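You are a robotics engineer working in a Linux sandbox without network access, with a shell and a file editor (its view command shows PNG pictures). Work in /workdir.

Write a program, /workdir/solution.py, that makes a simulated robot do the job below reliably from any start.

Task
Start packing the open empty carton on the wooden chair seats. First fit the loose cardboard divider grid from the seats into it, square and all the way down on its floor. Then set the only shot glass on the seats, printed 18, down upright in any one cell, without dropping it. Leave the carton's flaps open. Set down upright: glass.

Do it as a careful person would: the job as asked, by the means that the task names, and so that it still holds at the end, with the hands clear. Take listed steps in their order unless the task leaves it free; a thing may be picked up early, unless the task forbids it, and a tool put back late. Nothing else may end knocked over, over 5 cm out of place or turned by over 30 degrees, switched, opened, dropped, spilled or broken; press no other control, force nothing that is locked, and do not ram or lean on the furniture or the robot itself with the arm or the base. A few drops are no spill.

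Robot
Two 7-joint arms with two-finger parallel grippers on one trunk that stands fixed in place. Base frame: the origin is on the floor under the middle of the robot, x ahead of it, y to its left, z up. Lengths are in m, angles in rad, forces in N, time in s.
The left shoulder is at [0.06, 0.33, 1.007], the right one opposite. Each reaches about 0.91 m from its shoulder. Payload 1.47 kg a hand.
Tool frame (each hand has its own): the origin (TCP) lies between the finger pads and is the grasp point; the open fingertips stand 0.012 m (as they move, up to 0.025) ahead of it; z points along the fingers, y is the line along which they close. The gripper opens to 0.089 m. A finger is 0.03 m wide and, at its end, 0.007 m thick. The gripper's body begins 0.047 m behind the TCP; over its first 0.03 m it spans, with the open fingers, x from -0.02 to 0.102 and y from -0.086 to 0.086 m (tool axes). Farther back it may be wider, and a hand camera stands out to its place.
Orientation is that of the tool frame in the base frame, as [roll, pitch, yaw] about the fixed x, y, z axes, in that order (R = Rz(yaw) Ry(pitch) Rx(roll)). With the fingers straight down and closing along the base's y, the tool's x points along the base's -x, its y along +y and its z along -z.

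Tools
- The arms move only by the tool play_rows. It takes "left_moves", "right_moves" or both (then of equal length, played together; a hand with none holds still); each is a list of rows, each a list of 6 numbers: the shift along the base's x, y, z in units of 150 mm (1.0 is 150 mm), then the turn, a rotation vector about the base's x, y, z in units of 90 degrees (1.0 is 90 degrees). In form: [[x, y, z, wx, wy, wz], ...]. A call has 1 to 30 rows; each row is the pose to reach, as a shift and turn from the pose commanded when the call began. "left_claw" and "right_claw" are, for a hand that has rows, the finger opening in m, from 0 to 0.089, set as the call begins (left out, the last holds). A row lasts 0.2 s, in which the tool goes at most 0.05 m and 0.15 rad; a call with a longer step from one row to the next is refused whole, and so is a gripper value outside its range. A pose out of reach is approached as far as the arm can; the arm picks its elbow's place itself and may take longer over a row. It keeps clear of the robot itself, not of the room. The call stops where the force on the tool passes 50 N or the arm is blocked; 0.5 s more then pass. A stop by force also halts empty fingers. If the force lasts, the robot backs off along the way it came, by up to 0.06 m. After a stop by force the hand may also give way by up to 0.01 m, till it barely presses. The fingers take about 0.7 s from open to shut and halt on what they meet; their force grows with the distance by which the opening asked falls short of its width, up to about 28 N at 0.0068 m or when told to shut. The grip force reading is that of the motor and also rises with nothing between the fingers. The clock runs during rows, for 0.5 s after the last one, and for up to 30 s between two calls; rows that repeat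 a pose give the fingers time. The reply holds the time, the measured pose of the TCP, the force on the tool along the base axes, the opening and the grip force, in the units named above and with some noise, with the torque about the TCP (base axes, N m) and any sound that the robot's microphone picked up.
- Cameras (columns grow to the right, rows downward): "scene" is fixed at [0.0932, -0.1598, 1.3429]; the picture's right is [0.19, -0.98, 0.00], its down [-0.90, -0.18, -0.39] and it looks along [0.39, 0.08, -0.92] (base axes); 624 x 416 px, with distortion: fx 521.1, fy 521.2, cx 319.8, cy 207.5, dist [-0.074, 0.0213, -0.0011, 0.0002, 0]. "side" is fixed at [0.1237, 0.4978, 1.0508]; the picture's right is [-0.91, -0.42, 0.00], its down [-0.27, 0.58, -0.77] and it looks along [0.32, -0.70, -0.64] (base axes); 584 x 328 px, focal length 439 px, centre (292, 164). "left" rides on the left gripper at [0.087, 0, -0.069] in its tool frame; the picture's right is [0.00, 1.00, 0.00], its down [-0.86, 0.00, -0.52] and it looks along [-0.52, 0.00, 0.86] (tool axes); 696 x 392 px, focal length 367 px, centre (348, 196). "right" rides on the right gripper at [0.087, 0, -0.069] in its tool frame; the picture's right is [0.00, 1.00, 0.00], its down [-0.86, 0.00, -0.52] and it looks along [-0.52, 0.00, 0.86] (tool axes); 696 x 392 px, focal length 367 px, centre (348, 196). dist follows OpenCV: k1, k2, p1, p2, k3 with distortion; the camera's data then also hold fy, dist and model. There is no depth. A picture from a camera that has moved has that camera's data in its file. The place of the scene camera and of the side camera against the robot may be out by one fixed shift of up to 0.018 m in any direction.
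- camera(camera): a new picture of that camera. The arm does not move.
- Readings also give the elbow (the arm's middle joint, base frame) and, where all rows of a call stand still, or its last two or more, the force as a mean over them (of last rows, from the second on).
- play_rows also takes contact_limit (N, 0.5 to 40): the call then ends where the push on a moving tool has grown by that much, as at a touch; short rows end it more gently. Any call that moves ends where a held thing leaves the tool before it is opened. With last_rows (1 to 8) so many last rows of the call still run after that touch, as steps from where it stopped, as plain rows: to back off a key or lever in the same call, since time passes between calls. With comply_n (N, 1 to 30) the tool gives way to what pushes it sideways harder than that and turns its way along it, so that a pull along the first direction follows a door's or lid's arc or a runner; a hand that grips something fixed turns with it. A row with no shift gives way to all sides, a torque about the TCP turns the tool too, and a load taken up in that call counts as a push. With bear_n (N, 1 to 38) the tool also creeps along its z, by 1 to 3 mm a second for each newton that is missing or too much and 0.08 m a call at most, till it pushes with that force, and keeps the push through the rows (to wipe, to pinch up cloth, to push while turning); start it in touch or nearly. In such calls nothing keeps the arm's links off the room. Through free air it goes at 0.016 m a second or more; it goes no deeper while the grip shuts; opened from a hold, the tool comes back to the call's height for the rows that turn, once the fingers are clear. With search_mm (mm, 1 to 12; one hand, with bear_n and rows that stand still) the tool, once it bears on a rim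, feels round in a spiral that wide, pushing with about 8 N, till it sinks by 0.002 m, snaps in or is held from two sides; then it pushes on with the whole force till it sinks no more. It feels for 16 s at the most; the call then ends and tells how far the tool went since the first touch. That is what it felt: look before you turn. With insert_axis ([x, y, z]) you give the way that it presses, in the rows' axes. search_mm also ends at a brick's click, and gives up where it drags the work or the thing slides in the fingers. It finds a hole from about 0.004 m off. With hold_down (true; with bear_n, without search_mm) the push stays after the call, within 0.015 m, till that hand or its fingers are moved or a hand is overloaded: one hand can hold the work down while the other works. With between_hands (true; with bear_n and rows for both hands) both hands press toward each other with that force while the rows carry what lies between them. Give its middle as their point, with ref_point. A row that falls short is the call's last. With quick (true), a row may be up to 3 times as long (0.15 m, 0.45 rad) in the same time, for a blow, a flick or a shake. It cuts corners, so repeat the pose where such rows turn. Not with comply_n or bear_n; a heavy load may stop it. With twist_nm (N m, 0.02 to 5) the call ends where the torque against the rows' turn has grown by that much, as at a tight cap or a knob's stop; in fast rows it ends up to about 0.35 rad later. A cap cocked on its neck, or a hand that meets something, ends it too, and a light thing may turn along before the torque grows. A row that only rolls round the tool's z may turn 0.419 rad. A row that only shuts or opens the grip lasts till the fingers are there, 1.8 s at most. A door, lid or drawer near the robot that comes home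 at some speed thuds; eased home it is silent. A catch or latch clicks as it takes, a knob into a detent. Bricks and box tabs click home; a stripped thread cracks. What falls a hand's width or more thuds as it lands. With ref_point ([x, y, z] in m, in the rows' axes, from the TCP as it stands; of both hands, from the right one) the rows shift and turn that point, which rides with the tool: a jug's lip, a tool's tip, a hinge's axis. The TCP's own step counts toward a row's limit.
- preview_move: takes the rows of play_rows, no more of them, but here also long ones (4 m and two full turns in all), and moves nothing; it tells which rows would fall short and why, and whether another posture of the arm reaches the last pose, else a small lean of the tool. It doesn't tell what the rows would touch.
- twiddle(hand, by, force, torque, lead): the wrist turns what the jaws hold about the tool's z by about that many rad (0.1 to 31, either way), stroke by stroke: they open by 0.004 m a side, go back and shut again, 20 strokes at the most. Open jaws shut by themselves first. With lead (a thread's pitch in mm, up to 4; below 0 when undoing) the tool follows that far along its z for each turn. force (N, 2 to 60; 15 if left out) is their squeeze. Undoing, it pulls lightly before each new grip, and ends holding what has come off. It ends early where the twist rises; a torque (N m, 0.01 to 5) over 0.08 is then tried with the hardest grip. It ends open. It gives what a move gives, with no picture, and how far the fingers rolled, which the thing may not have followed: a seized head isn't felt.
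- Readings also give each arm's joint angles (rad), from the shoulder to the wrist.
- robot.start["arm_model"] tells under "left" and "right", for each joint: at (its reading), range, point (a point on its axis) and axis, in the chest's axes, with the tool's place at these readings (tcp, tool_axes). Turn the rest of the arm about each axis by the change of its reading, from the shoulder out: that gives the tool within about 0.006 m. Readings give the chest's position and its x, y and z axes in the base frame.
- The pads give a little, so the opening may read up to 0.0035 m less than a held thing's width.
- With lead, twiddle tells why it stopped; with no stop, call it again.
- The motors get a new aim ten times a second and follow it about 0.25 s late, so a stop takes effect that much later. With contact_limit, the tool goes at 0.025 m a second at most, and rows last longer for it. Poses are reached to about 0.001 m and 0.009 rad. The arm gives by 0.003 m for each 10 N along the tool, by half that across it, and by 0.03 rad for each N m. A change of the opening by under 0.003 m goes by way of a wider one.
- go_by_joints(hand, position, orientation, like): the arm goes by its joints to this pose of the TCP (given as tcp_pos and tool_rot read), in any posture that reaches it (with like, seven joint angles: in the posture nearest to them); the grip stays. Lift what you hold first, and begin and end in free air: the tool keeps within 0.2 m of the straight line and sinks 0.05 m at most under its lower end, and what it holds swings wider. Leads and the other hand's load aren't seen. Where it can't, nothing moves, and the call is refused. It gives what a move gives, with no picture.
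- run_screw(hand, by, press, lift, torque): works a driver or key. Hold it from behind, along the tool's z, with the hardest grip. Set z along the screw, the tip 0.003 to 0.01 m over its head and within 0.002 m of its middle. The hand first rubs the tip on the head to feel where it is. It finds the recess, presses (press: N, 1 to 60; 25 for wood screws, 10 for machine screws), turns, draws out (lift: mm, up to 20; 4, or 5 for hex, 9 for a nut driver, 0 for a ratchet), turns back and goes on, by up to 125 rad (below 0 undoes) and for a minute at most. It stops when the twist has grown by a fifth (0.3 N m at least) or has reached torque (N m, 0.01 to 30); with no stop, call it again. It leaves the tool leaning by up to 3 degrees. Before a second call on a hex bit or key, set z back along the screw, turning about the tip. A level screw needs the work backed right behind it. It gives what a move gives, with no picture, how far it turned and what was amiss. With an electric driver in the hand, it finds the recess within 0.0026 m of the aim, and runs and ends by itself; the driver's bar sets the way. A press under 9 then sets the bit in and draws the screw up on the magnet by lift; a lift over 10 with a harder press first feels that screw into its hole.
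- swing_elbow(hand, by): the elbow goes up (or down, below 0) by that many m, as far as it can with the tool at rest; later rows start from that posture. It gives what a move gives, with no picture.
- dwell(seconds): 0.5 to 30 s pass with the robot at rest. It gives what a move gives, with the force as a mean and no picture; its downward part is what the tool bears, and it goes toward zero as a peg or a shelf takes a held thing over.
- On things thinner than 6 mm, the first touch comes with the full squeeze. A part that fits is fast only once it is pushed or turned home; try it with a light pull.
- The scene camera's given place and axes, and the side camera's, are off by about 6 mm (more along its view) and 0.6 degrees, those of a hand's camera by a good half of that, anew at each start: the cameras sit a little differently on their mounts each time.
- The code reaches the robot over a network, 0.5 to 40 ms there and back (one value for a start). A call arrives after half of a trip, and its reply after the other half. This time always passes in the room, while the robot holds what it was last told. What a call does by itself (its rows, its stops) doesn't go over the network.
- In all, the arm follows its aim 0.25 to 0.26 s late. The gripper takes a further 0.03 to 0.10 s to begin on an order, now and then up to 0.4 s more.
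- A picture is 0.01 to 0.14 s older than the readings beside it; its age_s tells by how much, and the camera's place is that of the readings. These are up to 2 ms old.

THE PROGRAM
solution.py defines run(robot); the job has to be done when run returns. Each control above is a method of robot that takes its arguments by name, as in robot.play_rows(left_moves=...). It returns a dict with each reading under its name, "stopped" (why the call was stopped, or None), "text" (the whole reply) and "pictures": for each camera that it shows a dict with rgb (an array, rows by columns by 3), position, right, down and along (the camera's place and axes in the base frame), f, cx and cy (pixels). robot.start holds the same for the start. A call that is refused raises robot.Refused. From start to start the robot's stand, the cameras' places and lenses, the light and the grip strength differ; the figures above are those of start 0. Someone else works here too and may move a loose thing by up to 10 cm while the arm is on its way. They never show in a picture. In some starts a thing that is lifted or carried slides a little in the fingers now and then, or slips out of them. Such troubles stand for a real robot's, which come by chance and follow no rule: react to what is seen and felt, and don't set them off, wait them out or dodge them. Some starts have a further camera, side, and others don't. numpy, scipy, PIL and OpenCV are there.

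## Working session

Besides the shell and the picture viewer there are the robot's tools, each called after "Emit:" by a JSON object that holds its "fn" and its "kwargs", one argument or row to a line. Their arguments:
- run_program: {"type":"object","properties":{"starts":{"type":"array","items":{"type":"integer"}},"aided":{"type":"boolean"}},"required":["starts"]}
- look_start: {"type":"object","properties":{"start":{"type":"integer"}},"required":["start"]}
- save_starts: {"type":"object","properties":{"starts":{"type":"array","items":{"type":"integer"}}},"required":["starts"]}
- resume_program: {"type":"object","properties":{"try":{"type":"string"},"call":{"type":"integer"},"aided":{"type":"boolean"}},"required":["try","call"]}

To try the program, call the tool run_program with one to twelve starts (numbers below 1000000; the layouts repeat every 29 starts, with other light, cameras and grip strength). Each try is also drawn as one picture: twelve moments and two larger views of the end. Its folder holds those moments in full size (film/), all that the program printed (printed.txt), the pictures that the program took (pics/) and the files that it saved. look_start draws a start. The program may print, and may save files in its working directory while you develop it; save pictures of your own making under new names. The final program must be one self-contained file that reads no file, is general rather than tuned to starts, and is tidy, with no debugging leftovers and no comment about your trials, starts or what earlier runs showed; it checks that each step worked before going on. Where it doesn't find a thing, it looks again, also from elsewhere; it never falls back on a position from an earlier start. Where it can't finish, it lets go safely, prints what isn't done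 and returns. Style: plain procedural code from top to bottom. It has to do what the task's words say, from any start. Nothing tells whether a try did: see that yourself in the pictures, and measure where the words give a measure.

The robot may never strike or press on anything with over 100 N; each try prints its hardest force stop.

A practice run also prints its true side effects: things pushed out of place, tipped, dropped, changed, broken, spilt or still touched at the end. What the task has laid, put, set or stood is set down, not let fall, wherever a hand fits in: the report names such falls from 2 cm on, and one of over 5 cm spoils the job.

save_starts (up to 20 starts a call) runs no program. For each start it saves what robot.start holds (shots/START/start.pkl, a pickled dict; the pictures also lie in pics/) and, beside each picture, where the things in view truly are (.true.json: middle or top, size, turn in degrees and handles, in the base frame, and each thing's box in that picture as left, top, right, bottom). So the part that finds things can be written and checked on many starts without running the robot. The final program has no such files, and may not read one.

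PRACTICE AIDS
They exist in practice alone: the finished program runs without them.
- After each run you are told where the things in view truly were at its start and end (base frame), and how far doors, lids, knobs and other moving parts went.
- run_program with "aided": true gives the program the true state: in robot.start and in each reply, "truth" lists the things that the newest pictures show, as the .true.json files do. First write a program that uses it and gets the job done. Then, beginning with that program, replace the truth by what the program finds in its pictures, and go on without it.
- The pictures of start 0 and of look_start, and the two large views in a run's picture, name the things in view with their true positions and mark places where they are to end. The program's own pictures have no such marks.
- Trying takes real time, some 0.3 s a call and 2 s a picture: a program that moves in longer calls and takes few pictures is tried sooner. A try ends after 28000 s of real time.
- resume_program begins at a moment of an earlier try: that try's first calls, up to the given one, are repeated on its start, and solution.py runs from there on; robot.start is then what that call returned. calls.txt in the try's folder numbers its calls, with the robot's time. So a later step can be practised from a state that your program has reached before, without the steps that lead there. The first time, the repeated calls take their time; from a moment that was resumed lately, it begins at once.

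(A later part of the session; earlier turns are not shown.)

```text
truly, parts that move: ring light head turns from -55 (shut) to 8 (open) degrees: 0 at the start, 0 to 0 on the way, 0 at the end; carton a far dust flap turns from 0 (shut) to 125 (open) degrees: 112 at the start, 112 to 112 on the way, 112 at the end; carton a wide flap turns from 0 (shut) to 170 (open) degrees: 160.4 at the start, 160.4 to 160.5 on the way, 160.5 at the end; carton a near dust flap turns from 0 (shut) to 125 (open) degrees: 112 at the start, 112 to 112 on the way, 112 at the end; carton a narrow flap turns from 0 (shut) to 170 (open) degrees: 160 at the start, 160 to 160.1 on the way, 160.1 at the end; ring light power button slides from 0 (shut) to 2 (open) mm: -0 at the start, -0 to -0 on the way, -0 at the end; second cabinet door turns from 0 (shut) to 92 (open) degrees: 89.8 at the start, 89.8 to 89.8 on the way, 89.8 at the end; bottom cabinet door turns from 0 (shut) to 92 (open) degrees: -0 at the start, -0 to -0 on the way, -0 at the end
Done: the divider is on the carton's floor, the glass stands in a cell and the flaps are open.

start 4008: the program ran to its end; ended at 238 s after 114 calls; force stops 0; side effects: none; picture: runs/026_start4008/film.png
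truly, at the start (base frame, m): divider middle [0.45, -0.19, 0.41], turned 180.0 degrees; carton A top [0.45, 0.07, 0.385], turned 180.0 degrees; glass middle [0.37, -0.37, 0.413], turned 180.0 degrees; ring light head middle [0.552, -0.385, 0.813], turned to 0.0 degrees (shut -55.0, open 8.0); carton a far dust flap middle [0.568, 0.07, 0.468], turned to 112.0 degrees (shut 0.0, open 125.0); left wooden chair middle [0.578, 0.134, 0.495], turned 178.0 degrees; carton a narrow flap middle [0.45, 0.184, 0.463], turned to 160.0 degrees (shut 0.0, open 170.0); carton a wide flap middle [0.45, -0.061, 0.469], turned to 160.4 degrees (shut 0.0, open 170.0); ring light middle [0.578, -0.358, 0.556], turned 180.0 degrees; carton middle [0.45, 0.07, 0.416], turned 180.0 degrees; right wooden chair middle [0.56, -0.289, 0.495], turned 178.0 degrees; smallest bag pack middle [0.633, 0.275, 0.438]; carton a near dust flap middle [0.332, 0.07, 0.468], turned to 112.0 degrees (shut 0.0, open 125.0); ring light power button middle [0.534, -0.372, 0.406], slid to -0.0 (shut 0.0, open 0.002); short bag pack middle [0.62, 0.27, 0.422], turned -94.0 degrees; medium bag pack middle [0.61, 0.267, 0.406], turned -88.0 degrees
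truly, at the end (base frame, m): divider middle [0.453, 0.073, 0.413], turned 180.0 degrees; carton A top [0.453, 0.074, 0.385], turned 180.0 degrees; glass middle [0.425, 0.073, 0.416], turned -180.0 degrees; ring light head middle [0.552, -0.385, 0.813], turned to 0.1 degrees (shut -55.0, open 8.0); carton a wide flap middle [0.452, -0.057, 0.469], turned to 160.5 degrees (shut 0.0, open 170.0); glass middle [0.545, 0.6, 0.781], turned -85.0 degrees; carton a near dust flap middle [0.335, 0.075, 0.468], turned to 112.0 degrees (shut 0.0, open 125.0); ring light middle [0.578, -0.358, 0.556], turned 180.0 degrees; right wooden chair middle [0.56, -0.289, 0.495], turned 178.0 degrees; ring light power button middle [0.534, -0.372, 0.406], slid to -0.0 (shut 0.0, open 0.002); glass middle [0.615, 0.6, 0.781], turned -73.0 degrees; carton middle [0.453, 0.074, 0.416], turned 180.0 degrees; carton a narrow flap middle [0.454, 0.188, 0.463], turned to 160.0 degrees (shut 0.0, open 170.0); carton a far dust flap middle [0.571, 0.073, 0.468], turned to 112.0 degrees (shut 0.0, open 125.0)
truly, parts that move: ring light head turns from -55 (shut) to 8 (open) degrees: 0 at the start, 0 to 0.1 on the way, 0.1 at the end; carton a far dust flap turns from 0 (shut) to 125 (open) degrees: 112 at the start, 112 to 112 on the way, 112 at the end; carton a narrow flap turns from 0 (shut) to 170 (open) degrees: 160 at the start, 160 to 160 on the way, 160 at the end; carton a wide flap turns from 0 (shut) to 170 (open) degrees: 160.4 at the start, 160.4 to 160.5 on the way, 160.5 at the end; carton a near dust flap turns from 0 (shut) to 125 (open) degrees: 112 at the start, 112 to 112 on the way, 112 at the end; ring light power button slides from 0 (shut) to 2 (open) mm: -0 at the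 start, -0 to -0 on the way, -0 at the end; second cabinet door turns from 0 (shut) to 92 (open) degrees: 89.8 at the start, 89.8 to 89.8 on the way, 89.8 at the end; bottom cabinet door turns from 0 (shut) to 92 (open) degrees: -0 at the start, -0 to -0 on the way, -0 at the end
Trouble: the divider is no longer where it was.
Done: the divider is on the carton's floor, the glass stands in a cell and the flaps are open.

start 4009: the program ran to its end; ended at 209 s after 96 calls; force stops 0; side effects: none; picture: runs/026_start4009/film.png
truly, at the start (base frame, m): divider middle [0.5, -0.24, 0.41], turned 180.0 degrees; carton A top [0.5, 0.02, 0.385], turned 180.0 degrees; glass middle [0.42, -0.42, 0.413], turned 180.0 degrees; carton a near dust flap middle [0.382, 0.02, 0.468], turned to 112.0 degrees (shut 0.0, open 125.0); carton a wide flap middle [0.5, -0.111, 0.469], turned to 160.4 degrees (shut 0.0, open 170.0); carton a narrow flap middle [0.5, 0.134, 0.463], turned to 160.0 degrees (shut 0.0, open 170.0); carton a far dust flap middle [0.618, 0.02, 0.468], turned to 112.0 degrees (shut 0.0, open 125.0); carton middle [0.5, 0.02, 0.416], turned 180.0 degrees; left wooden chair middle [0.628, 0.084, 0.495], turned 178.0 degrees; ring light middle [0.628, -0.409, 0.556], turned 180.0 degrees; ring light power button middle [0.584, -0.422, 0.406], slid to -0.0 (shut 0.0, open 0.002); right wooden chair middle [0.61, -0.339, 0.495], turned 178.0 degrees; small flat carton middle [0.491, -0.722, 0.71], turned 178.0 degrees; small flat carton middle [0.492, -0.721, 0.719], turned 179.0 degrees; small flat carton middle [0.493, -0.723, 0.715], turned 179.0 degrees; small flat carton middle [0.493, -0.723, 0.724], turned 178.0 degrees
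truly, at the end (base frame, m): divider middle [0.504, 0.025, 0.413], turned 180.0 degrees; carton A top [0.504, 0.024, 0.385], turned 180.0 degrees; glass middle [0.475, 0.024, 0.416], turned 179.0 degrees; carton a wide flap middle [0.504, -0.106, 0.469], turned to 160.5 degrees (shut 0.0, open 170.0); carton a near dust flap middle [0.386, 0.025, 0.468], turned to 112.0 degrees (shut 0.0, open 125.0); glass middle [0.595, 0.55, 0.781], turned -85.0 degrees; carton middle [0.504, 0.024, 0.416], turned 180.0 degrees; right wooden chair middle [0.61, -0.339, 0.495], turned 178.0 degrees; ring light power button middle [0.584, -0.422, 0.406], slid to -0.0 (shut 0.0, open 0.002); ring light middle [0.628, -0.409, 0.556], turned 180.0 degrees; carton a far dust flap middle [0.623, 0.024, 0.468], turned to 112.0 degrees (shut 0.0, open 125.0)
truly, parts that move: carton a near dust flap turns from 0 (shut) to 125 (open) degrees: 112 at the start, 112 to 112 on the way, 112 at the end; carton a wide flap turns from 0 (shut) to 170 (open) degrees: 160.4 at the start, 160.4 to 160.5 on the way, 160.5 at the end; carton a narrow flap turns from 0 (shut) to 170 (open) degrees: 160 at the start, 160 to 160 on the way, 160 at the end; carton a far dust flap turns from 0 (shut) to 125 (open) degrees: 112 at the start, 112 to 112 on the way, 112 at the end; ring light power button slides from 0 (shut) to 2 (open) mm: -0 at the start, -0 to -0 on the way, -0 at the end; second cabinet door turns from 0 (shut) to 92 (open) degrees: 89.8 at the start, 89.8 to 89.8 on the way, 89.8 at the end; bottom cabinet door turns from 0 (shut) to 92 (open) degrees: -0 at the start, -0 to -0 on the way, -0 at the end
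Done: the divider is on the carton's floor, the glass stands in a cell and the flaps are open.

start 4010: the program ran to its end; ended at 201 s after 96 calls; force stops 0; side effects: none; picture: runs/026_start4010/film.png
truly, at the start (base frame, m): divider middle [0.5, -0.19, 0.41], turned 180.0 degrees; carton A top [0.5, 0.07, 0.385], turned 180.0 degrees; glass middle [0.42, -0.37, 0.413], turned 180.0 degrees; carton a near dust flap middle [0.382, 0.07, 0.468], turned to 112.0 degrees (shut 0.0, open 125.0); carton a narrow flap middle [0.5, 0.184, 0.463], turned to 160.0 degrees (shut 0.0, open 170.0); carton a wide flap middle [0.5, -0.061, 0.469], turned to 160.4 degrees (shut 0.0, open 170.0); carton a far dust flap middle [0.618, 0.07, 0.468], turned to 112.0 degrees (shut 0.0, open 125.0); ring light head middle [0.602, -0.385, 0.813], turned to 0.0 degrees (shut -55.0, open 8.0); carton middle [0.5, 0.07, 0.416], turned 180.0 degrees; left wooden chair middle [0.628, 0.134, 0.495], turned 178.0 degrees; ring light middle [0.628, -0.359, 0.556], turned 180.0 degrees; smallest bag pack middle [0.683, 0.275, 0.438]; short bag pack middle [0.67, 0.27, 0.422], turned -94.0 degrees; ring light power button middle [0.584, -0.372, 0.406], slid to -0.0 (shut 0.0, open 0.002); right wooden chair middle [0.61, -0.289, 0.495], turned 178.0 degrees; medium bag pack middle [0.66, 0.267, 0.406], turned -88.0 degrees
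truly, at the end (base frame, m): divider middle [0.504, 0.074, 0.413], turned 180.0 degrees; carton A top [0.505, 0.075, 0.385], turned 180.0 degrees; glass middle [0.477, 0.074, 0.416], turned -180.0 degrees; carton a wide flap middle [0.505, -0.056, 0.469], turned to 160.5 degrees (shut 0.0, open 170.0); ring light head middle [0.602, -0.385, 0.813], turned to 0.0 degrees (shut -55.0, open 8.0); carton a near dust flap middle [0.387, 0.075, 0.468], turned to 112.0 degrees (shut 0.0, open 125.0); glass middle [0.595, 0.6, 0.781], turned -85.0 degrees; ring light middle [0.628, -0.359, 0.556], turned 180.0 degrees; ring light power button middle [0.584, -0.372, 0.406], slid to -0.0 (shut 0.0, open 0.002); right wooden chair middle [0.61, -0.289, 0.495], turned 178.0 degrees; carton a narrow flap middle [0.505, 0.189, 0.463], turned to 160.0 degrees (shut 0.0, open 170.0); carton middle [0.505, 0.075, 0.416], turned 180.0 degrees
truly, parts that move: carton a near dust flap turns from 0 (shut) to 125 (open) degrees: 112 at the start, 112 to 112 on the way, 112 at the end; carton a narrow flap turns from 0 (shut) to 170 (open) degrees: 160 at the start, 160 to 160 on the way, 160 at the end; carton a wide flap turns from 0 (shut) to 170 (open) degrees: 160.4 at the start, 160.4 to 160.5 on the way, 160.5 at the end; carton a far dust flap turns from 0 (shut) to 125 (open) degrees: 112 at the start, 112 to 112 on the way, 112 at the end; ring light head turns from -55 (shut) to 8 (open) degrees: 0 at the start, 0 to 0 on the way, 0 at the end; ring light power button slides from 0 (shut) to 2 (open) mm: -0 at the start, -0 to -0 on the way, -0 at the end; second cabinet door turns from 0 (shut) to 92 (open) degrees: 89.8 at the start, 89.8 to 89.8 on the way, 89.8 at the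 end; bottom cabinet door turns from 0 (shut) to 92 (open) degrees: -0 at the start, -0 to -0 on the way, -0 at the end
Done: the divider is on the carton's floor, the glass stands in a cell and the flaps are open.

start 4011: the program ran to its end; ended at 207 s after 96 calls; force stops 0; side effects: none; picture: runs/026_start4011/film.png
truly, at the start (base frame, m): divider middle [0.45, -0.19, 0.41], turned -180.0 degrees; carton A top [0.45, 0.07, 0.385], turned -180.0 degrees; glass middle [0.37, -0.37, 0.413], turned -180.0 degrees; carton a far dust flap middle [0.568, 0.07, 0.468], turned to 112.0 degrees (shut 0.0, open 125.0); left wooden chair middle [0.578, 0.134, 0.495], turned 178.0 degrees; carton a narrow flap middle [0.45, 0.184, 0.463], turned to 160.0 degrees (shut 0.0, open 170.0); ring light head middle [0.552, -0.385, 0.813], turned to 0.0 degrees (shut -55.0, open 8.0); carton a wide flap middle [0.45, -0.061, 0.469], turned to 160.4 degrees (shut 0.0, open 170.0); carton middle [0.45, 0.07, 0.416], turned -180.0 degrees; ring light middle [0.578, -0.358, 0.556], turned 180.0 degrees; smallest bag pack middle [0.633, 0.275, 0.438]; short bag pack middle [0.62, 0.27, 0.422], turned -94.0 degrees; ring light power button middle [0.534, -0.372, 0.406], slid to -0.0 (shut 0.0, open 0.002); carton a near dust flap middle [0.332, 0.07, 0.468], turned to 112.0 degrees (shut 0.0, open 125.0); medium bag pack middle [0.61, 0.267, 0.406], turned -88.0 degrees; right wooden chair middle [0.56, -0.289, 0.495], turned 178.0 degrees
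truly, at the end (base frame, m): divider middle [0.454, 0.074, 0.413], turned 180.0 degrees; carton A top [0.454, 0.074, 0.385], turned 180.0 degrees; glass middle [0.428, 0.075, 0.416], turned 180.0 degrees; ring light head middle [0.552, -0.385, 0.813], turned to 0.1 degrees (shut -55.0, open 8.0); carton a wide flap middle [0.454, -0.056, 0.469], turned to 160.5 degrees (shut 0.0, open 170.0); glass middle [0.545, 0.6, 0.781], turned -85.0 degrees; carton a near dust flap middle [0.336, 0.075, 0.468], turned to 112.0 degrees (shut 0.0, open 125.0); ring light middle [0.578, -0.358, 0.556], turned 180.0 degrees; right wooden chair middle [0.56, -0.289, 0.495], turned 178.0 degrees; ring light power button middle [0.534, -0.372, 0.406], slid to -0.0 (shut 0.0, open 0.002); glass middle [0.615, 0.6, 0.781], turned -73.0 degrees; carton middle [0.454, 0.074, 0.416], turned 180.0 degrees; carton a narrow flap middle [0.455, 0.189, 0.463], turned to 160.0 degrees (shut 0.0, open 170.0); carton a far dust flap middle [0.573, 0.074, 0.468], turned to 112.0 degrees (shut 0.0, open 125.0)
truly, parts that move: carton a far dust flap turns from 0 (shut) to 125 (open) degrees: 112 at the start, 112 to 112 on the way, 112 at the end; carton a narrow flap turns from 0 (shut) to 170 (open) degrees: 160 at the start, 160 to 160 on the way, 160 at the end; ring light head turns from -55 (shut) to 8 (open) degrees: 0 at the start, 0 to 0.1 on the way, 0.1 at the end; carton a wide flap turns from 0 (shut) to 170 (open) degrees: 160.4 at the start, 160.4 to 160.5 on the way, 160.5 at the end; ring light power button slides from 0 (shut) to 2 (open) mm: -0 at the start, -0 to -0 on the way, -0 at the end; carton a near dust flap turns from 0 (shut) to 125 (open) degrees: 112 at the start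, 112 to 112 on the way, 112 at the end; second cabinet door turns from 0 (shut) to 92 (open) degrees: 89.8 at the start, 89.8 to 89.8 on the way, 89.8 at the end; bottom cabinet door turns from 0 (shut) to 92 (open) degrees: -0 at the start, -0 to -0 on the way, -0 at the end
Done: the divider is on the carton's floor, the glass stands in a cell and the flaps are open.

start 4012: the program ran to its end; ended at 202 s after 96 calls; force stops 0; side effects: none; picture: runs/026_start4012/film.png
truly, at the start (base frame, m): divider middle [0.5, -0.24, 0.41], turned 180.0 degrees; carton A top [0.5, 0.02, 0.385], turned 180.0 degrees; glass middle [0.42, -0.42, 0.413], turned 180.0 degrees; carton a far dust flap middle [0.618, 0.02, 0.468], turned to 112.0 degrees (shut 0.0, open 125.0); carton a wide flap middle [0.5, -0.111, 0.469], turned to 160.4 degrees (shut 0.0, open 170.0); left wooden chair middle [0.628, 0.084, 0.495], turned 178.0 degrees; carton a narrow flap middle [0.5, 0.134, 0.463], turned to 160.0 degrees (shut 0.0, open 170.0); carton middle [0.5, 0.02, 0.416], turned 180.0 degrees; carton a near dust flap middle [0.382, 0.02, 0.468], turned to 112.0 degrees (shut 0.0, open 125.0); ring light head middle [0.602, -0.435, 0.813], turned to 0.0 degrees (shut -55.0, open 8.0); smallest bag pack middle [0.683, 0.225, 0.438]; short bag pack middle [0.67, 0.22, 0.422], turned -94.0 degrees; medium bag pack middle [0.66, 0.217, 0.406], turned -88.0 degrees; long bag pack middle [0.656, 0.215, 0.39], turned -92.0 degrees; ring light middle [0.628, -0.409, 0.556], turned 180.0 degrees; ring light power button middle [0.584, -0.422, 0.406], slid to -0.0 (shut 0.0, open 0.002)
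truly, at the end (base frame, m): divider middle [0.503, 0.025, 0.413], turned 180.0 degrees; carton A top [0.504, 0.026, 0.385], turned -180.0 degrees; glass middle [0.477, 0.026, 0.416], turned 180.0 degrees; carton a wide flap middle [0.504, -0.105, 0.469], turned to 160.5 degrees (shut 0.0, open 170.0); carton a near dust flap middle [0.386, 0.026, 0.468], turned to 112.0 degrees (shut 0.0, open 125.0); glass middle [0.595, 0.55, 0.781], turned -85.0 degrees; ring light head middle [0.602, -0.435, 0.813], turned to 0.1 degrees (shut -55.0, open 8.0); carton middle [0.504, 0.026, 0.416], turned -180.0 degrees; right wooden chair middle [0.61, -0.339, 0.495], turned 178.0 degrees; ring light power button middle [0.584, -0.422, 0.406], slid to -0.0 (shut 0.0, open 0.002); ring light middle [0.628, -0.409, 0.556], turned 180.0 degrees; carton a far dust flap middle [0.623, 0.026, 0.468], turned to 112.0 degrees (shut 0.0, open 125.0)
truly, parts that move: carton a far dust flap turns from 0 (shut) to 125 (open) degrees: 112 at the start, 112 to 112 on the way, 112 at the end; carton a wide flap turns from 0 (shut) to 170 (open) degrees: 160.4 at the start, 160.4 to 160.5 on the way, 160.5 at the end; carton a narrow flap turns from 0 (shut) to 170 (open) degrees: 160 at the start, 160 to 160 on the way, 160 at the end; carton a near dust flap turns from 0 (shut) to 125 (open) degrees: 112 at the start, 112 to 112 on the way, 112 at the end; ring light head turns from -55 (shut) to 8 (open) degrees: 0 at the start, 0 to 0.1 on the way, 0.1 at the end; ring light power button slides from 0 (shut) to 2 (open) mm: -0 at the start, -0 to -0 on the way, -0 at the end; second cabinet door turns from 0 (shut) to 92 (open) degrees: 89.8 at the start, 89.8 to 89.8 on the way, 89.8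 at the end; bottom cabinet door turns from 0 (shut) to 92 (open) degrees: -0 at the start, -0 to -0 on the way, -0 at the end
Done: the divider is on the carton's floor, the glass stands in a cell and the flaps are open.
```

```bash
cd /workdir; ls; wc -l solution.py; cmp solution.py dev/sol.py && echo same; ls runs | tail -20; ls runs/026_start4005; cat runs/026_start4005/printed.txt; cat runs/026_start4005/calls.txt | cut -c1-160
```

```text
build.sh
dev
mont.py
pics
runs
short.sh
shots
sm.sh
solution.py
start0
summ.py
tr.sh
v
955 solution.py
same
023_start3007
023_start3008
023_start3009
023_start3010
023_start3011
023_start3012
024_start3003
025_start3003
026_start4001
026_start4002
026_start4003
026_start4004
026_start4005
026_start4006
026_start4007
026_start4008
026_start4009
026_start4010
026_start4011
026_start4012
calls.txt
film
film.png
pics
printed.txt
solution.py
Done: the divider is on the carton's floor, the glass stands in a cell and the flaps are open.
1 2.4 s play_rows
2 3.3 s play_rows
3 5.0 s play_rows
4 6.3 s go_by_joints
5 7.3 s play_rows
6 7.3 s camera
7 9.2 s play_rows
8 9.2 s camera
9 10.9 s play_rows
10 10.9 s camera
11 43.0 s play_rows
12 43.1 s camera
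13 46.5 s play_rows
14 46.5 s camera
15 48.7 s play_rows
16 48.7 s camera
17 53.9 s play_rows
18 53.9 s camera
19 57.5 s play_rows
20 57.5 s camera
21 59.2 s play_rows
22 59.2 s camera
23 61.0 s play_rows
24 61.0 s camera
25 68.8 s play_rows
26 68.8 s camera
27 70.7 s play_rows
28 70.7 s camera
29 72.4 s play_rows
30 72.4 s camera
31 73.8 s play_rows
32 73.8 s camera
33 93.3 s play_rows
34 94.3 s go_by_joints
35 94.3 s camera
36 99.8 s play_rows
37 101.1 s play_rows
38 102.0 s play_rows
39 102.0 s camera
40 105.2 s play_rows
41 105.2 s camera
42 107.0 s play_rows
43 108.3 s play_rows
44 110.4 s play_rows
45 112.1 s play_rows
46 112.1 s camera
47 115.3 s play_rows
48 115.3 s camera
49 117.0 s play_rows
50 117.0 s camera
51 119.5 s play_rows
52 121.0 s play_rows
53 123.7 s play_rows
54 128.6 s play_rows
55 128.6 s camera
56 130.5 s play_rows
57 132.6 s play_rows
58 135.3 s play_rows
59 136.2 s play_rows
60 137.6 s play_rows
61 137.6 s camera
62 141.2 s play_rows
63 141.2 s camera
64 142.9 s play_rows
65 142.9 s camera
66 144.6 s play_rows
67 144.6 s camera
68 157.8 s play_rows
69 158.6 s go_by_joints
70 158.6 s camera
71 164.7 s play_rows
72 166.0 s play_rows
73 166.9 s play_rows
74 166.9 s camera
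75 169.3 s play_rows
76 169.3 s camera
77 170.9 s play_rows
78 172.2 s play_rows
79 173.9 s play_rows
80 175.8 s play_rows
81 175.8 s camera
82 180.2 s play_rows
83 180.2 s camera
84 183.4 s play_rows
85 183.4 s camera
86 186.0 s play_rows
87 186.0 s camera
88 189.9 s play_rows
89 189.9 s camera
90 191.7 s play_rows
91 193.4 s play_rows
92 196.3 s play_rows
93 197.2 s play_rows
94 198.5 s play_rows
95 198.5 s camera
96 202.0 s play_rows
97 202.0 s camera
98 203.8 s play_rows
99 203.8 s camera
100 205.7 s play_rows
101 205.7 s camera
102 212.5 s play_rows
103 213.4 s go_by_joints
104 213.4 s camera
```

```bash
cd /workdir; sed -n 1,480p solution.py
```

```text
"""Fits the divider grid into the open carton, then stands the shot glass in one of its cells.

The right hand does the work and finds the things by fitting their outlines to its pictures.
The left hand's camera watches the carton while the right one is covered by its load.
A pose is a 4 x 4 matrix. A thing's state is x, y, z of the middle of its foot, its roll,
pitch and yaw and, for the carton, the rise of each flap. Lengths are in m, angles in rad.
"""
import cv2
import numpy as np
from scipy.spatial.distance import cdist
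from scipy.spatial.transform import Rotation

# The divider: half its length and width, its height, and the spacing and thickness of its strips.
GRID_HALF = (0.108, 0.0805)
GRID_HEIGHT = 0.056
PITCH = 0.055
STRIP = 0.002

# The carton: the thickness of its board and the height of its rim. For each flap: its outward direction,
# its hinge's distance and height, its length, and its half width at the hinge and at the tip.
BOARD = 0.003
RIM = 0.069
FLAPS = [((0, -1), 0.0835, 0.0712, 0.1, 0.1113, 0.1113), ((0, 1), 0.0835, 0.0714, 0.0653, 0.1113, 0.1113),
         ((-1, 0), 0.111, 0.0702, 0.038, 0.08, 0.0743), ((1, 0), 0.111, 0.0702, 0.038, 0.08, 0.0743)]
OPEN_RISES = np.radians([20, 20, 68, 68])

# The shot glass.
GLASS_HEIGHT = 0.062
GLASS_RADIUS = 0.0252
GLASS_WALL = 0.0016

# The ring light that the arm has to keep clear of: its round foot, and its other parts in the foot's axes.
LAMP_RADIUS = 0.085
LAMP_FOOT_HEIGHT = 0.013
LAMP_POLE = (0.051, -0.0033)
LAMP_ARM_END = (0.01, 0.193, 0.305)
RING_CENTRE = (-0.028, 0.031, 0.431)
RING_PLANE = [(0.26, 0.97, 0), (-0.686, 0.182, 0.7)]
RING_RADIUS = 0.112

# The gripper in tool axes: the end of an open finger's pad, and boxes (low and high corner) round its body.
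PAD_END = (0.0138, 0.0447, 0.011)
BODY = [[(-0.02, -0.086, -0.077), (0.102, 0.086, -0.047)], [(-0.04, -0.065, -0.16), (0.04, 0.065, -0.077)],
        [(0.04, -0.02, -0.11), (0.11, 0.02, -0.077)]]
# Balls round the forearm: how far each lies from the wrist toward its bulge and toward the elbow, and its radius.
FOREARM = np.array([(0, 0, 0.05), (0.05, 0, 0.055), (0.055, 0.05, 0.055), (0.035, 0.1, 0.05), (0, 0.15, 0.05),
                    (0, 0.2, 0.052), (0, 0.26, 0.055)])

# For each thing to pack: the opening round it, how deep the fingertips take it, and the width they then read.
# The glass is taken by the little of it that will stand out above the divider.
OPENING = {"divider": 0.025, "glass": 0.07}
BITE = {"divider": 0.019, "glass": 0.008}
HELD_WIDTH = {"divider": (0.001, 0.006), "glass": (0.044, 0.055)}

# Places to look from (x, y, z, yaw). The last of LOOKOUTS is home, where the right arm takes HOME_POSTURE.
LOOKOUTS = [(0.34, 0.05, 0.68, 0), (0.34, -0.09, 0.72, 0), (0.34, -0.22, 0.70, -0.6)]
OTHER_LOOKOUTS = [(0.36, 0.12, 0.70, -0.8), (0.34, -0.05, 0.64, -1.2), (0.33, -0.20, 0.63, -0.7)]
HOME_POSTURE = [0.2, 0.25, 0.0, 2.8, -0.3, 0.1, -2.1]
WATCH_POST = (0.38, 0.30, 0.88, 0)

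# The search for things: its area, mesh and border (in meshes), the heights that a seat may have, the yaws to try
# (from, to and step, in degrees), and the share of an outline that has to lie on edges for a find.
AREA = np.array([[0.2, -0.6], [0.8, 0.48]])
MESH = 0.003
BORDER = 80
SEAT_HEIGHTS = np.arange(0.33, 0.48, 0.01)
YAWS = {"carton": (-180, 180, 5), "divider": (-90, 90, 3), "glass": (0, 1, 1), "lamp": (0, 1, 1)}
LEAST_SUPPORT = {"carton": 0.75, "divider": 0.88, "glass": 0.75, "lamp": 0.75}

# How freely a fit may change each number of a state, or of a camera's mount.
LOOSE = np.array([0.01, 0.01, 0.01, 0.05, 0.05, 0.05])
LEVEL = LOOSE * [1, 1, 1, 0, 0, 1]
SLIDING = LOOSE * [1, 1, 0, 0, 0, 1]
FREEDOM = {"carton": np.r_[SLIDING, [0.05] * 4], "divider": LOOSE, "glass": SLIDING[:2], "lamp": SLIDING[:2]}
MOUNT_SPREAD = np.array([0.004, 0.004, 0.004, 0.006, 0.006, 0.006])

ROUNDS = 10
UP = np.array([0.0, 0.0, 1.0])


# ---------------------------------------------------------------- Geometry

def turn(vector):
    """The matrix of a rotation vector."""
    return cv2.Rodrigues(np.asarray(vector, float))[0]


def turn_between(start, end):
    """The rotation vector, in base axes, from one pose to another."""
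    return Rotation.from_matrix(end[:3, :3] @ start[:3, :3].T).as_rotvec()


def pose_of(state):
    pose = np.eye(4)
    pose[:3, :3], pose[:3, 3] = Rotation.from_euler("xyz", state[3:6]).as_matrix(), state[:3]
    return pose


def state_of(pose):
    return np.r_[pose[:3, 3], Rotation.from_matrix(pose[:3, :3]).as_euler("xyz")]


def shift(x, y, z):
    return pose_of([x, y, z, 0, 0, 0])


def at_height(pose, height):
    return shift(0, 0, height - pose[2, 3]) @ pose


def fingers_down(x, y, z, yaw, lean=0.0):
    """A tool pose; at a yaw of 0 the fingers close along y and the camera is on the robot's side."""
    return pose_of([x, y, z, np.pi, lean, np.pi + yaw])


def place(pose, points):
    """Points that are given in the axes of pose, in base axes."""
    return points @ pose[:3, :3].T + pose[:3, 3]


def tilt_of(state):
    return np.arccos(np.clip(pose_of(state)[2, 2], -1, 1))


def finger_reach(opening):
    """How far the fingertips stand ahead of the TCP."""
    return np.interp(opening, [0.02, 0.04, 0.05, 0.06, 0.07, 0.089], [0.025, 0.024, 0.0227, 0.021, 0.0185, 0.012])


def line(start, end, count):
    """Points along a line, each followed by the line's direction."""
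    start, end = np.array(start, float), np.array(end, float)
    share = (np.arange(count)[:, None] + 0.5) / count
    return np.c_[start + share * (end - start), np.tile((end - start) / np.linalg.norm(end - start), (count, 1))]


def circle(radius, height, count):
    """Points round a level circle, each followed by the circle's direction."""
    angle = np.arange(count) * 2 * np.pi / count
    cos, sin, zero = np.cos(angle), np.sin(angle), np.zeros(count)
    return np.c_[radius * cos, radius * sin, zero + height, -sin, cos, zero]


def strips():
    """The two ends of the foot of each strip of the divider."""
    x, y = GRID_HALF
    return np.array([[(-x, k * PITCH, 0), (x, k * PITCH, 0)] for k in (-0.5, 0.5)]
                    + [[(k * PITCH, -y, 0), (k * PITCH, y, 0)] for k in (-1, 0, 1)])


def flap_corners(carton):
    """The corners of each flap in the carton's axes: at the hinge, at the tip, at the tip, at the hinge."""
    flaps = []
    for ((x, y), distance, height, length, root, end), rise in zip(FLAPS, carton[6:]):
        out, along = np.array([x, y, 0.0]), np.array([-y, x, 0.0])
        hinge = out * distance + UP * height
        tip = hinge + length * (out * np.cos(rise) + UP * np.sin(rise))
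        flaps.append([hinge - root * along, tip - end * along, tip + end * along, hinge + root * along])
    return np.array(flaps)


def outline(kind, state, eye):
    """Points and directions of a thing's sharp edges as seen from eye, and the edges' width.

    The width is above 0 for a bright line, below 0 for a line that is mostly dark, and 0 for a step in colour.
    """
    pose, width = pose_of(state), 0.0
    eye = (eye - state[:3]) @ pose[:3, :3]
    if kind == "divider":
        tops = strips() + GRID_HEIGHT * UP
        parts, width = [line(start, end, round(np.linalg.norm(end - start) / 0.0054)) for start, end in tops], STRIP
    elif kind == "glass":
        parts, width = [circle(GLASS_RADIUS - GLASS_WALL / 2, GLASS_HEIGHT, 60)], -GLASS_WALL
    elif kind == "lamp":
        # The silhouette is the foot's lower edge on the near side and its upper edge on the far side.
        foot = circle(LAMP_RADIUS, 0.0, 80)
        foot[foot[:, :2] @ eye[:2] < LAMP_RADIUS ** 2, 2] = LAMP_FOOT_HEIGHT
        parts = [foot]
    elif kind == "fingers":
        x, y, z = PAD_END
        parts = [line([-0.010, side * y, z], [0.008, side * y, z], 5) for side in (-1, 1)]
        parts += [line([x, side * (y + 0.003), z], [x, side * (y + 0.006), z], 3) for side in (-1, 1)]
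    else:
        parts = []
        for corners, flap in zip(flap_corners(state), FLAPS):
            across = np.cross(corners[1] - corners[0], corners[2] - corners[1])
            across /= np.linalg.norm(across)
            for start, end, count in zip(corners, corners[1:], (int(flap[3] / 0.004), 30, int(flap[3] / 0.004))):
                # Of the board's two faces, the one that makes the silhouette counts.
                sight = eye - (start + end) / 2
                face = np.sign((sight @ across) * (sight @ np.cross(across, end - start))) * across * BOARD / 2
                parts.append(line(start + face, end + face, count))
    edges = np.vstack(parts)
    return place(pose, edges[:, :3]), edges[:, 3:] @ pose[:3, :3].T, width


# ---------------------------------------------------------------- Seeing

def project(view, mount, points):
    """The pixels of points; mount is the camera's shift and turn against its given place."""
    local = ((points - view["eye"]) @ view["axes"] - mount[:3]) @ turn(mount[3:])
    return view["centre"] + view["f"] * local[:, :2] / np.maximum(local[:, 2:], 1e-3)


def hidden_by(view, shapes):
    """The view less what these convex shapes cover."""
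    free = np.full_like(view["free"], 255)
    for corners in shapes:
        cv2.fillConvexPoly(free, cv2.convexHull(project(view, view["mount"], corners).astype(np.int32)), 0)
    return dict(view, free=view["free"] & cv2.erode(free, np.ones((11, 11), np.uint8), borderValue=0))


def past_flaps(views, carton, height):
    """The views less what the carton's flaps may cover of a thing that stands at this height."""
    flaps = place(pose_of(carton), flap_corners(carton))
    return [hidden_by(view, flaps[flaps[:, 1, 2] > height + GRID_HEIGHT]) for view in views]


def sample(image, pixels):
    """The image's values at a two-dimensional array of pixels."""
    return cv2.remap(image, pixels.astype(np.float32), None, cv2.INTER_LINEAR)


def find_edges(view, mount, kind, state, reach):
    """Looks across the outline for the edge at each of its points, up to reach pixels away."""
    points, directions, width = outline(kind, state, view["eye"])
    pixels = project(view, mount, points)
    tangent = project(view, mount, points + 1e-3 * directions) - pixels
    tangent /= np.linalg.norm(tangent, axis=1, keepdims=True) + 1e-9
    normal = tangent[:, ::-1] * [1, -1]
    steps = np.arange(-reach, reach, 0.25)

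    def slope(offsets):
        centres = pixels[:, None] + normal[:, None] * offsets[..., None]
        ahead, behind = (np.mean([sample(view["image"], centres + (side * normal + k * tangent)[:, None])
                                  for k in range(-3, 4)], axis=0) for side in (0.8, -0.8))
        return (ahead - behind) / (ahead + behind + 40)

    if width:
        sideways = np.cross(directions, pose_of(state)[:3, 2]) * width / 2
        half = np.abs(np.sum((project(view, mount, points + sideways) - pixels) * normal, axis=1))
        half = np.clip(half, 0.8, 8)[:, None]
        rising, falling = slope(steps - half).mean(axis=2), -slope(steps + half).mean(axis=2)
        response = (rising + falling) / 2 + np.minimum(rising, falling)
        if width < 0:
            response = np.maximum(response, -(rising + falling) / 2 - np.maximum(rising, falling))
    else:
        response = np.sqrt(np.mean(slope(steps[None]) ** 2, axis=2))
    inner, steps = response[:, 1:-1], steps[1:-1]
    merit = inner * ((inner >= response[:, :-2]) & (inner > response[:, 2:])) * (1 - 0.5 * (steps / reach) ** 2)
    offset = steps[merit.argmax(axis=1)]
    seen = (sample(view["free"], pixels[None])[0] > 250) | (kind == "fingers")
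    found = seen & (merit.max(axis=1) > 0.02)
    return {"view": view, "kind": kind, "seen": seen, "found": found, "offset": offset[found],
            "normal": normal[found], "pixels": (pixels + normal * offset[:, None])[found]}


def misses(edges, mount, state):
    """How many pixels the outline lies beside the edges that were found for it."""
    points = outline(edges["kind"], state, edges["view"]["eye"])[0][edges["found"]]
    return np.sum((project(edges["view"], mount, points) - edges["pixels"]) * edges["normal"], axis=1)


def solve(residuals, values, prior, spread, tolerance):
    """A step of least squares that hardly heeds misses over tolerance and keeps near prior by spread."""
    free = np.flatnonzero(spread)
    units = np.eye(len(values))[free]
    miss = residuals(values)
    slopes = np.array([residuals(values + 1e-5 * unit) - miss for unit in units]) / 1e-5
    step = np.zeros(len(free))
    for _ in range(12):
        weighted = slopes / (1 + ((miss + step @ slopes) / tolerance) ** 2)
        step = -np.linalg.solve(weighted @ slopes.T + np.diag(spread[free] ** -2.0),
                                weighted @ miss + (values - prior)[free] / spread[free] ** 2)
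    return values + step @ units


def fit(views, kind, state, spread, calibrate=False):
    """Fits a thing's state to its edges in the views of one camera; returns it with the camera's mount.

    To calibrate, the mount is fitted too, with the help of the open fingers' own edges.
    """
    values = prior = np.r_[views[0]["mount"], state]
    spread = np.r_[MOUNT_SPREAD if calibrate else np.zeros(6), spread, np.zeros(len(state) - len(spread))]
    distance = min(np.linalg.norm(state[:3] + GRID_HEIGHT * UP - view["eye"]) for view in views)
    widest = (0.012 if calibrate or kind == "lamp" else 0.008) * views[0]["f"] / max(distance, 0.12)

    def residuals(trial):
        return np.concatenate([misses(edges, trial[:6], trial[6:]) for edges in thing]
                              + [misses(edges, trial[:6], edges["view"]["hand"]) for edges in fingers])

    for reach in np.geomspace(widest, 2.5, 8 if calibrate else 4):
        thing = [find_edges(view, values[:6], kind, values[6:], reach) for view in views]
        fingers = [find_edges(view, values[:6], "fingers", view["hand"], 2 * reach)
                   for view in views if calibrate and reach < widest / 2]
        values = solve(residuals, values, prior, spread, reach / 5)
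    return values[6:], values[:6]


def support(views, kind, state, slack=2.0):
    """The share of the outline in view that lies on edges, and a score that also grows with their number."""
    edges = [find_edges(view, view["mount"], kind, state, slack + 1.5) for view in views]
    hits = sum(np.sum(np.abs(each["offset"]) <= slack) for each in edges)
    seen = sum(each["seen"].sum() for each in edges)
    return hits / max(seen, 45), hits - seen / 2


def best_fit(views, kind, guesses, spread, share=0.75, overview=False):
    """The best supported fit from these guesses, or None if too little of it lies on edges."""
    states = [fit(views, kind, guess, spread)[0] for guess in guesses]
    if kind == "divider" and overview:
        # A grid also matches in part where it is one cell off. Only views of nearly all of it tell which is right.
        states = [state_of(pose_of(state) @ shift(x * PITCH, y * PITCH, 0))
                  for state in states for x in (-1, 0, 1) for y in (-1, 0, 1)]
    state = max(states, key=lambda state: support(views, kind, state)[1])
    return state if support(views, kind, state)[0] >= share else None


def still_there(views, kind, state, tolerance, **options):
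    """A thing's exact state, which has to be within tolerance of this one."""
    found = best_fit(views, kind, [state], FREEDOM[kind], **options)
    check(found is not None and np.linalg.norm(found[:3] - state[:3]) < tolerance,
          f"the {kind} is no longer where it was")
    return found


def pole_contrast(views, lamp, yaw):
    """How much darker than both its sides the lamp's pole would be at this heading of the lamp."""
    axis = place(pose_of(np.r_[lamp[:5], yaw]), line([*LAMP_POLE, 0.025], [*LAMP_POLE, 0.12], 20)[:, :3])
    total = 0
    for view in views:
        aside = np.cross(axis[0] - view["eye"], UP) / np.linalg.norm((axis[0] - view["eye"])[:2])
        pixels = np.array([project(view, view["mount"], axis + k * aside) for k in (-0.01, 0.01, -0.006, 0.006)])
        light = np.log(sample(view["image"], pixels).mean(axis=2) + 10)
        contrast = np.clip(light[:2].min(axis=0) - light[2:].max(axis=0), -0.2, 0.6)
        total += contrast @ (sample(view["free"], pixels).min(axis=0) > 250)
    return total


def edge_maps(view, height, width):
    """The picture laid on a level plane, as votes for an edge of this width in each of eight directions."""
    plane = np.array([[MESH / 4, 0, AREA[0, 0]], [0, MESH / 4, AREA[0, 1]], [0, 0, height]])
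    lens = np.array([[view["f"], 0, view["centre"][0]], [0, view["f"], view["centre"][1]], [0, 0, 1]])
    mapping = lens @ view["axes"].T @ (plane - np.outer(view["eye"], UP))
    size = tuple(4 * np.round((AREA[1] - AREA[0]) / MESH).astype(int))
    light = np.log(view["image"] + 20)
    shade = light.mean(axis=2) if width else light[..., 0] - light[..., 2]
    flat, free = (cv2.warpPerspective(image, mapping, size, flags=cv2.WARP_INVERSE_MAP | cv2.INTER_LINEAR)
                  for image in (shade, view["free"]))
    flat = cv2.GaussianBlur(flat, (0, 0), 1.2)
    free = cv2.erode(free, np.ones((9, 9), np.uint8))[::4, ::4] > 250
    gx, gy, gxx, gxy, gyy = (cv2.Sobel(flat, -1, dx, dy) for dx, dy in ((1, 0), (0, 1), (2, 0), (1, 1), (0, 2)))
    maps = []
    for angle in np.arange(8) * np.pi / 8:
        cos, sin = np.float32([np.cos(angle), np.sin(angle)])
        if width:
            across = sin * sin * gxx - 2 * sin * cos * gxy + cos * cos * gyy
            response = ((-across if width > 0 else across) - np.abs(gxx + gyy - across)) / 0.1
        else:
            response = np.minimum((np.abs(cos * gy - sin * gx) - 2 * np.abs(cos * gx + sin * gy)) / 0.3, 1)
        response = cv2.dilate(np.log1p(np.maximum(response, 0)), np.ones((7, 7), np.uint8))[::4, ::4] * free
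        maps.append(np.pad((response - cv2.blur(response, (11, 11)) - 0.05) * free, BORDER))
    return maps


def search(view, kind, heights):
    """The likeliest states of a thing that stands level at one of these heights."""
    maps, peaks = {}, []
    rises = OPEN_RISES if kind == "carton" else []
    for height in heights:
        for yaw in np.radians(np.arange(*YAWS[kind])):
            points, directions, width = outline(kind, np.r_[0, 0, height, 0, 0, yaw, rises], -view["axes"][:, 2])
            votes = 0
            for point, direction in zip(points[::2], directions[::2]):
                level = round(point[2] / 0.005)
                if level not in maps:
                    maps[level] = edge_maps(view, level * 0.005, width)
                chart = maps[level][round(np.arctan2(direction[1], direction[0]) * 8 / np.pi) % 8]
                column, row = np.round(point[:2] / MESH).astype(int)
                votes += chart[BORDER + row:row - BORDER, BORDER + column:column - BORDER]
            for _ in range(4):
                row, column = np.unravel_index(votes.argmax(), votes.shape)
                x, y = AREA[0] + MESH * np.array([column, row])
                peaks.append((votes[row, column], np.r_[x, y, height, 0, 0, yaw, rises]))
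                votes[max(row - 4, 0):row + 5, max(column - 4, 0):column + 5] = 0
    states = []
    for _, state in sorted(peaks, key=lambda peak: -peak[0]):
        if len(states) < 4 and all(np.linalg.norm(state[:3] - other[:3]) > 0.015 for other in states):
            states.append(state)
    return states


# ---------------------------------------------------------------- Moving and looking

def check(condition, complaint):
    if not condition:
        raise RuntimeError(complaint)


def tool_pose(world, hand="right"):
    return pose_of(np.r_[world["reading"][hand + "_tcp_pos"], world["reading"][hand + "_tool_rot"]])


def move(world, goal, step=0.035, hand="right", pause=1, **options):
    """Moves a hand straight to a pose by so many m a row; tells whether it got there."""
    here = tool_pose(world, hand)
    way, spin = goal[:3, 3] - here[:3, 3], turn_between(here, goal)
    spin_step = min(4 * step + 0.01, 0.12)
    count = min(int(max(np.linalg.norm(way) / step, np.linalg.norm(spin) / spin_step)) + 1, 30 - pause)
    shares = np.r_[np.arange(1, count + 1) / count, np.ones(pause)]
    rows = np.outer(shares, np.r_[way / 0.15, spin / (np.pi / 2)]).tolist()
    world["reading"] = world["robot"].play_rows(**{hand + "_moves": rows}, **options)
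    return not world["reading"]["stopped"] and np.linalg.norm(tool_pose(world, hand)[:3, 3] - goal[:3, 3]) < 0.008


def travel(world, goal, step=0.035, **options):
    """A move that has to arrive."""
    arrived = move(world, goal, step, **options)
    check(arrived, f"the hand didn't get through: {world['reading']['stopped'] or 'out of reach'}")


def set_opening(world, opening):
    move(world, tool_pose(world), pause=4, right_claw=opening)


def holding(world):
    """Whether the right fingers stand at the width of their load."""
    low, high = HELD_WIDTH.get(world["load"], (0, 0))
    return low < world["reading"]["right_width"] < high


def look(world, hand="right"):
    """A picture of a hand's camera with its data, and a mask of what the fingers leave free."""
    picture = world["robot"].camera(camera=hand)["pictures"][hand]
    tool, opening = tool_pose(world, hand), world["reading"][hand + "_width"]
    view = {"image": np.asarray(picture["rgb"], np.float32), "eye": np.array(picture["position"]),
            "axes": np.array([picture["right"], picture["down"], picture["along"]]).T, "f": picture["f"],
            "centre": np.array([picture["cx"], picture["cy"]]), "mount": world["mount"][hand], "hand": state_of(tool),
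            "free": np.full(np.shape(picture["rgb"])[:2], 255, np.uint8)}
    tip = finger_reach(opening)
    finger = np.array([[x, opening / 2 + y, z] for x in (-0.015, 0.015)
                       for y, z in ((0, tip), (0.008, tip), (0.022, -0.035), (0, -0.035))])
    return hidden_by(view, [place(tool, finger * [1, side, 1]) for side in (-1, 1)])


def look_from(world, lookouts):
    """A view from each of these places; one that the arm's posture doesn't reach is tried again from home."""
    views = []
    for lookout in lookouts:
        if not move(world, fingers_down(*lookout), right_claw=0.089):
            go_home(world)
            travel(world, fingers_down(*lookout))
        views.append(look(world))
    return views


def go_home(world):
    """Takes the right arm to its home posture, from which its ways to the things are planned."""
    home = fingers_down(*LOOKOUTS[-1])
    move(world, home)
    check(not world["reading"]["stopped"], "the way home is blocked")
    position, orientation = np.split(state_of(home), 2)
    world["reading"] = world["robot"].go_by_joints(hand="right", position=position.tolist(),
                                                   orientation=orientation.tolist(), like=HOME_POSTURE)
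    check(not world["reading"]["stopped"], "the arm didn't get into its home posture")


# ---------------------------------------------------------------- Finding the things

def calibrate(world):
    """Draws the hands back, then finds the carton, the seats' height and how the right camera sits on its mount."""
    travel(world, fingers_down(*WATCH_POST), hand="left", left_claw=0.089)
    here = tool_pose(world)
    travel(world, shift(min(LOOKOUTS[-1][0] - here[0, 3], 0), 0, 0) @ here)
    go_home(world)
    for lookouts in (LOOKOUTS, OTHER_LOOKOUTS):
        views = look_from(world, lookouts[::-1])
        guesses = [fit(views, "carton", guess, LEVEL)[0] for guess in search(views[-1], "carton", SEAT_HEIGHTS)]
        carton = max(guesses, key=lambda state: support(views, "carton", state, 4.0)[1])
        if support(views, "carton", carton, 4.0)[0] > 0.87:
```

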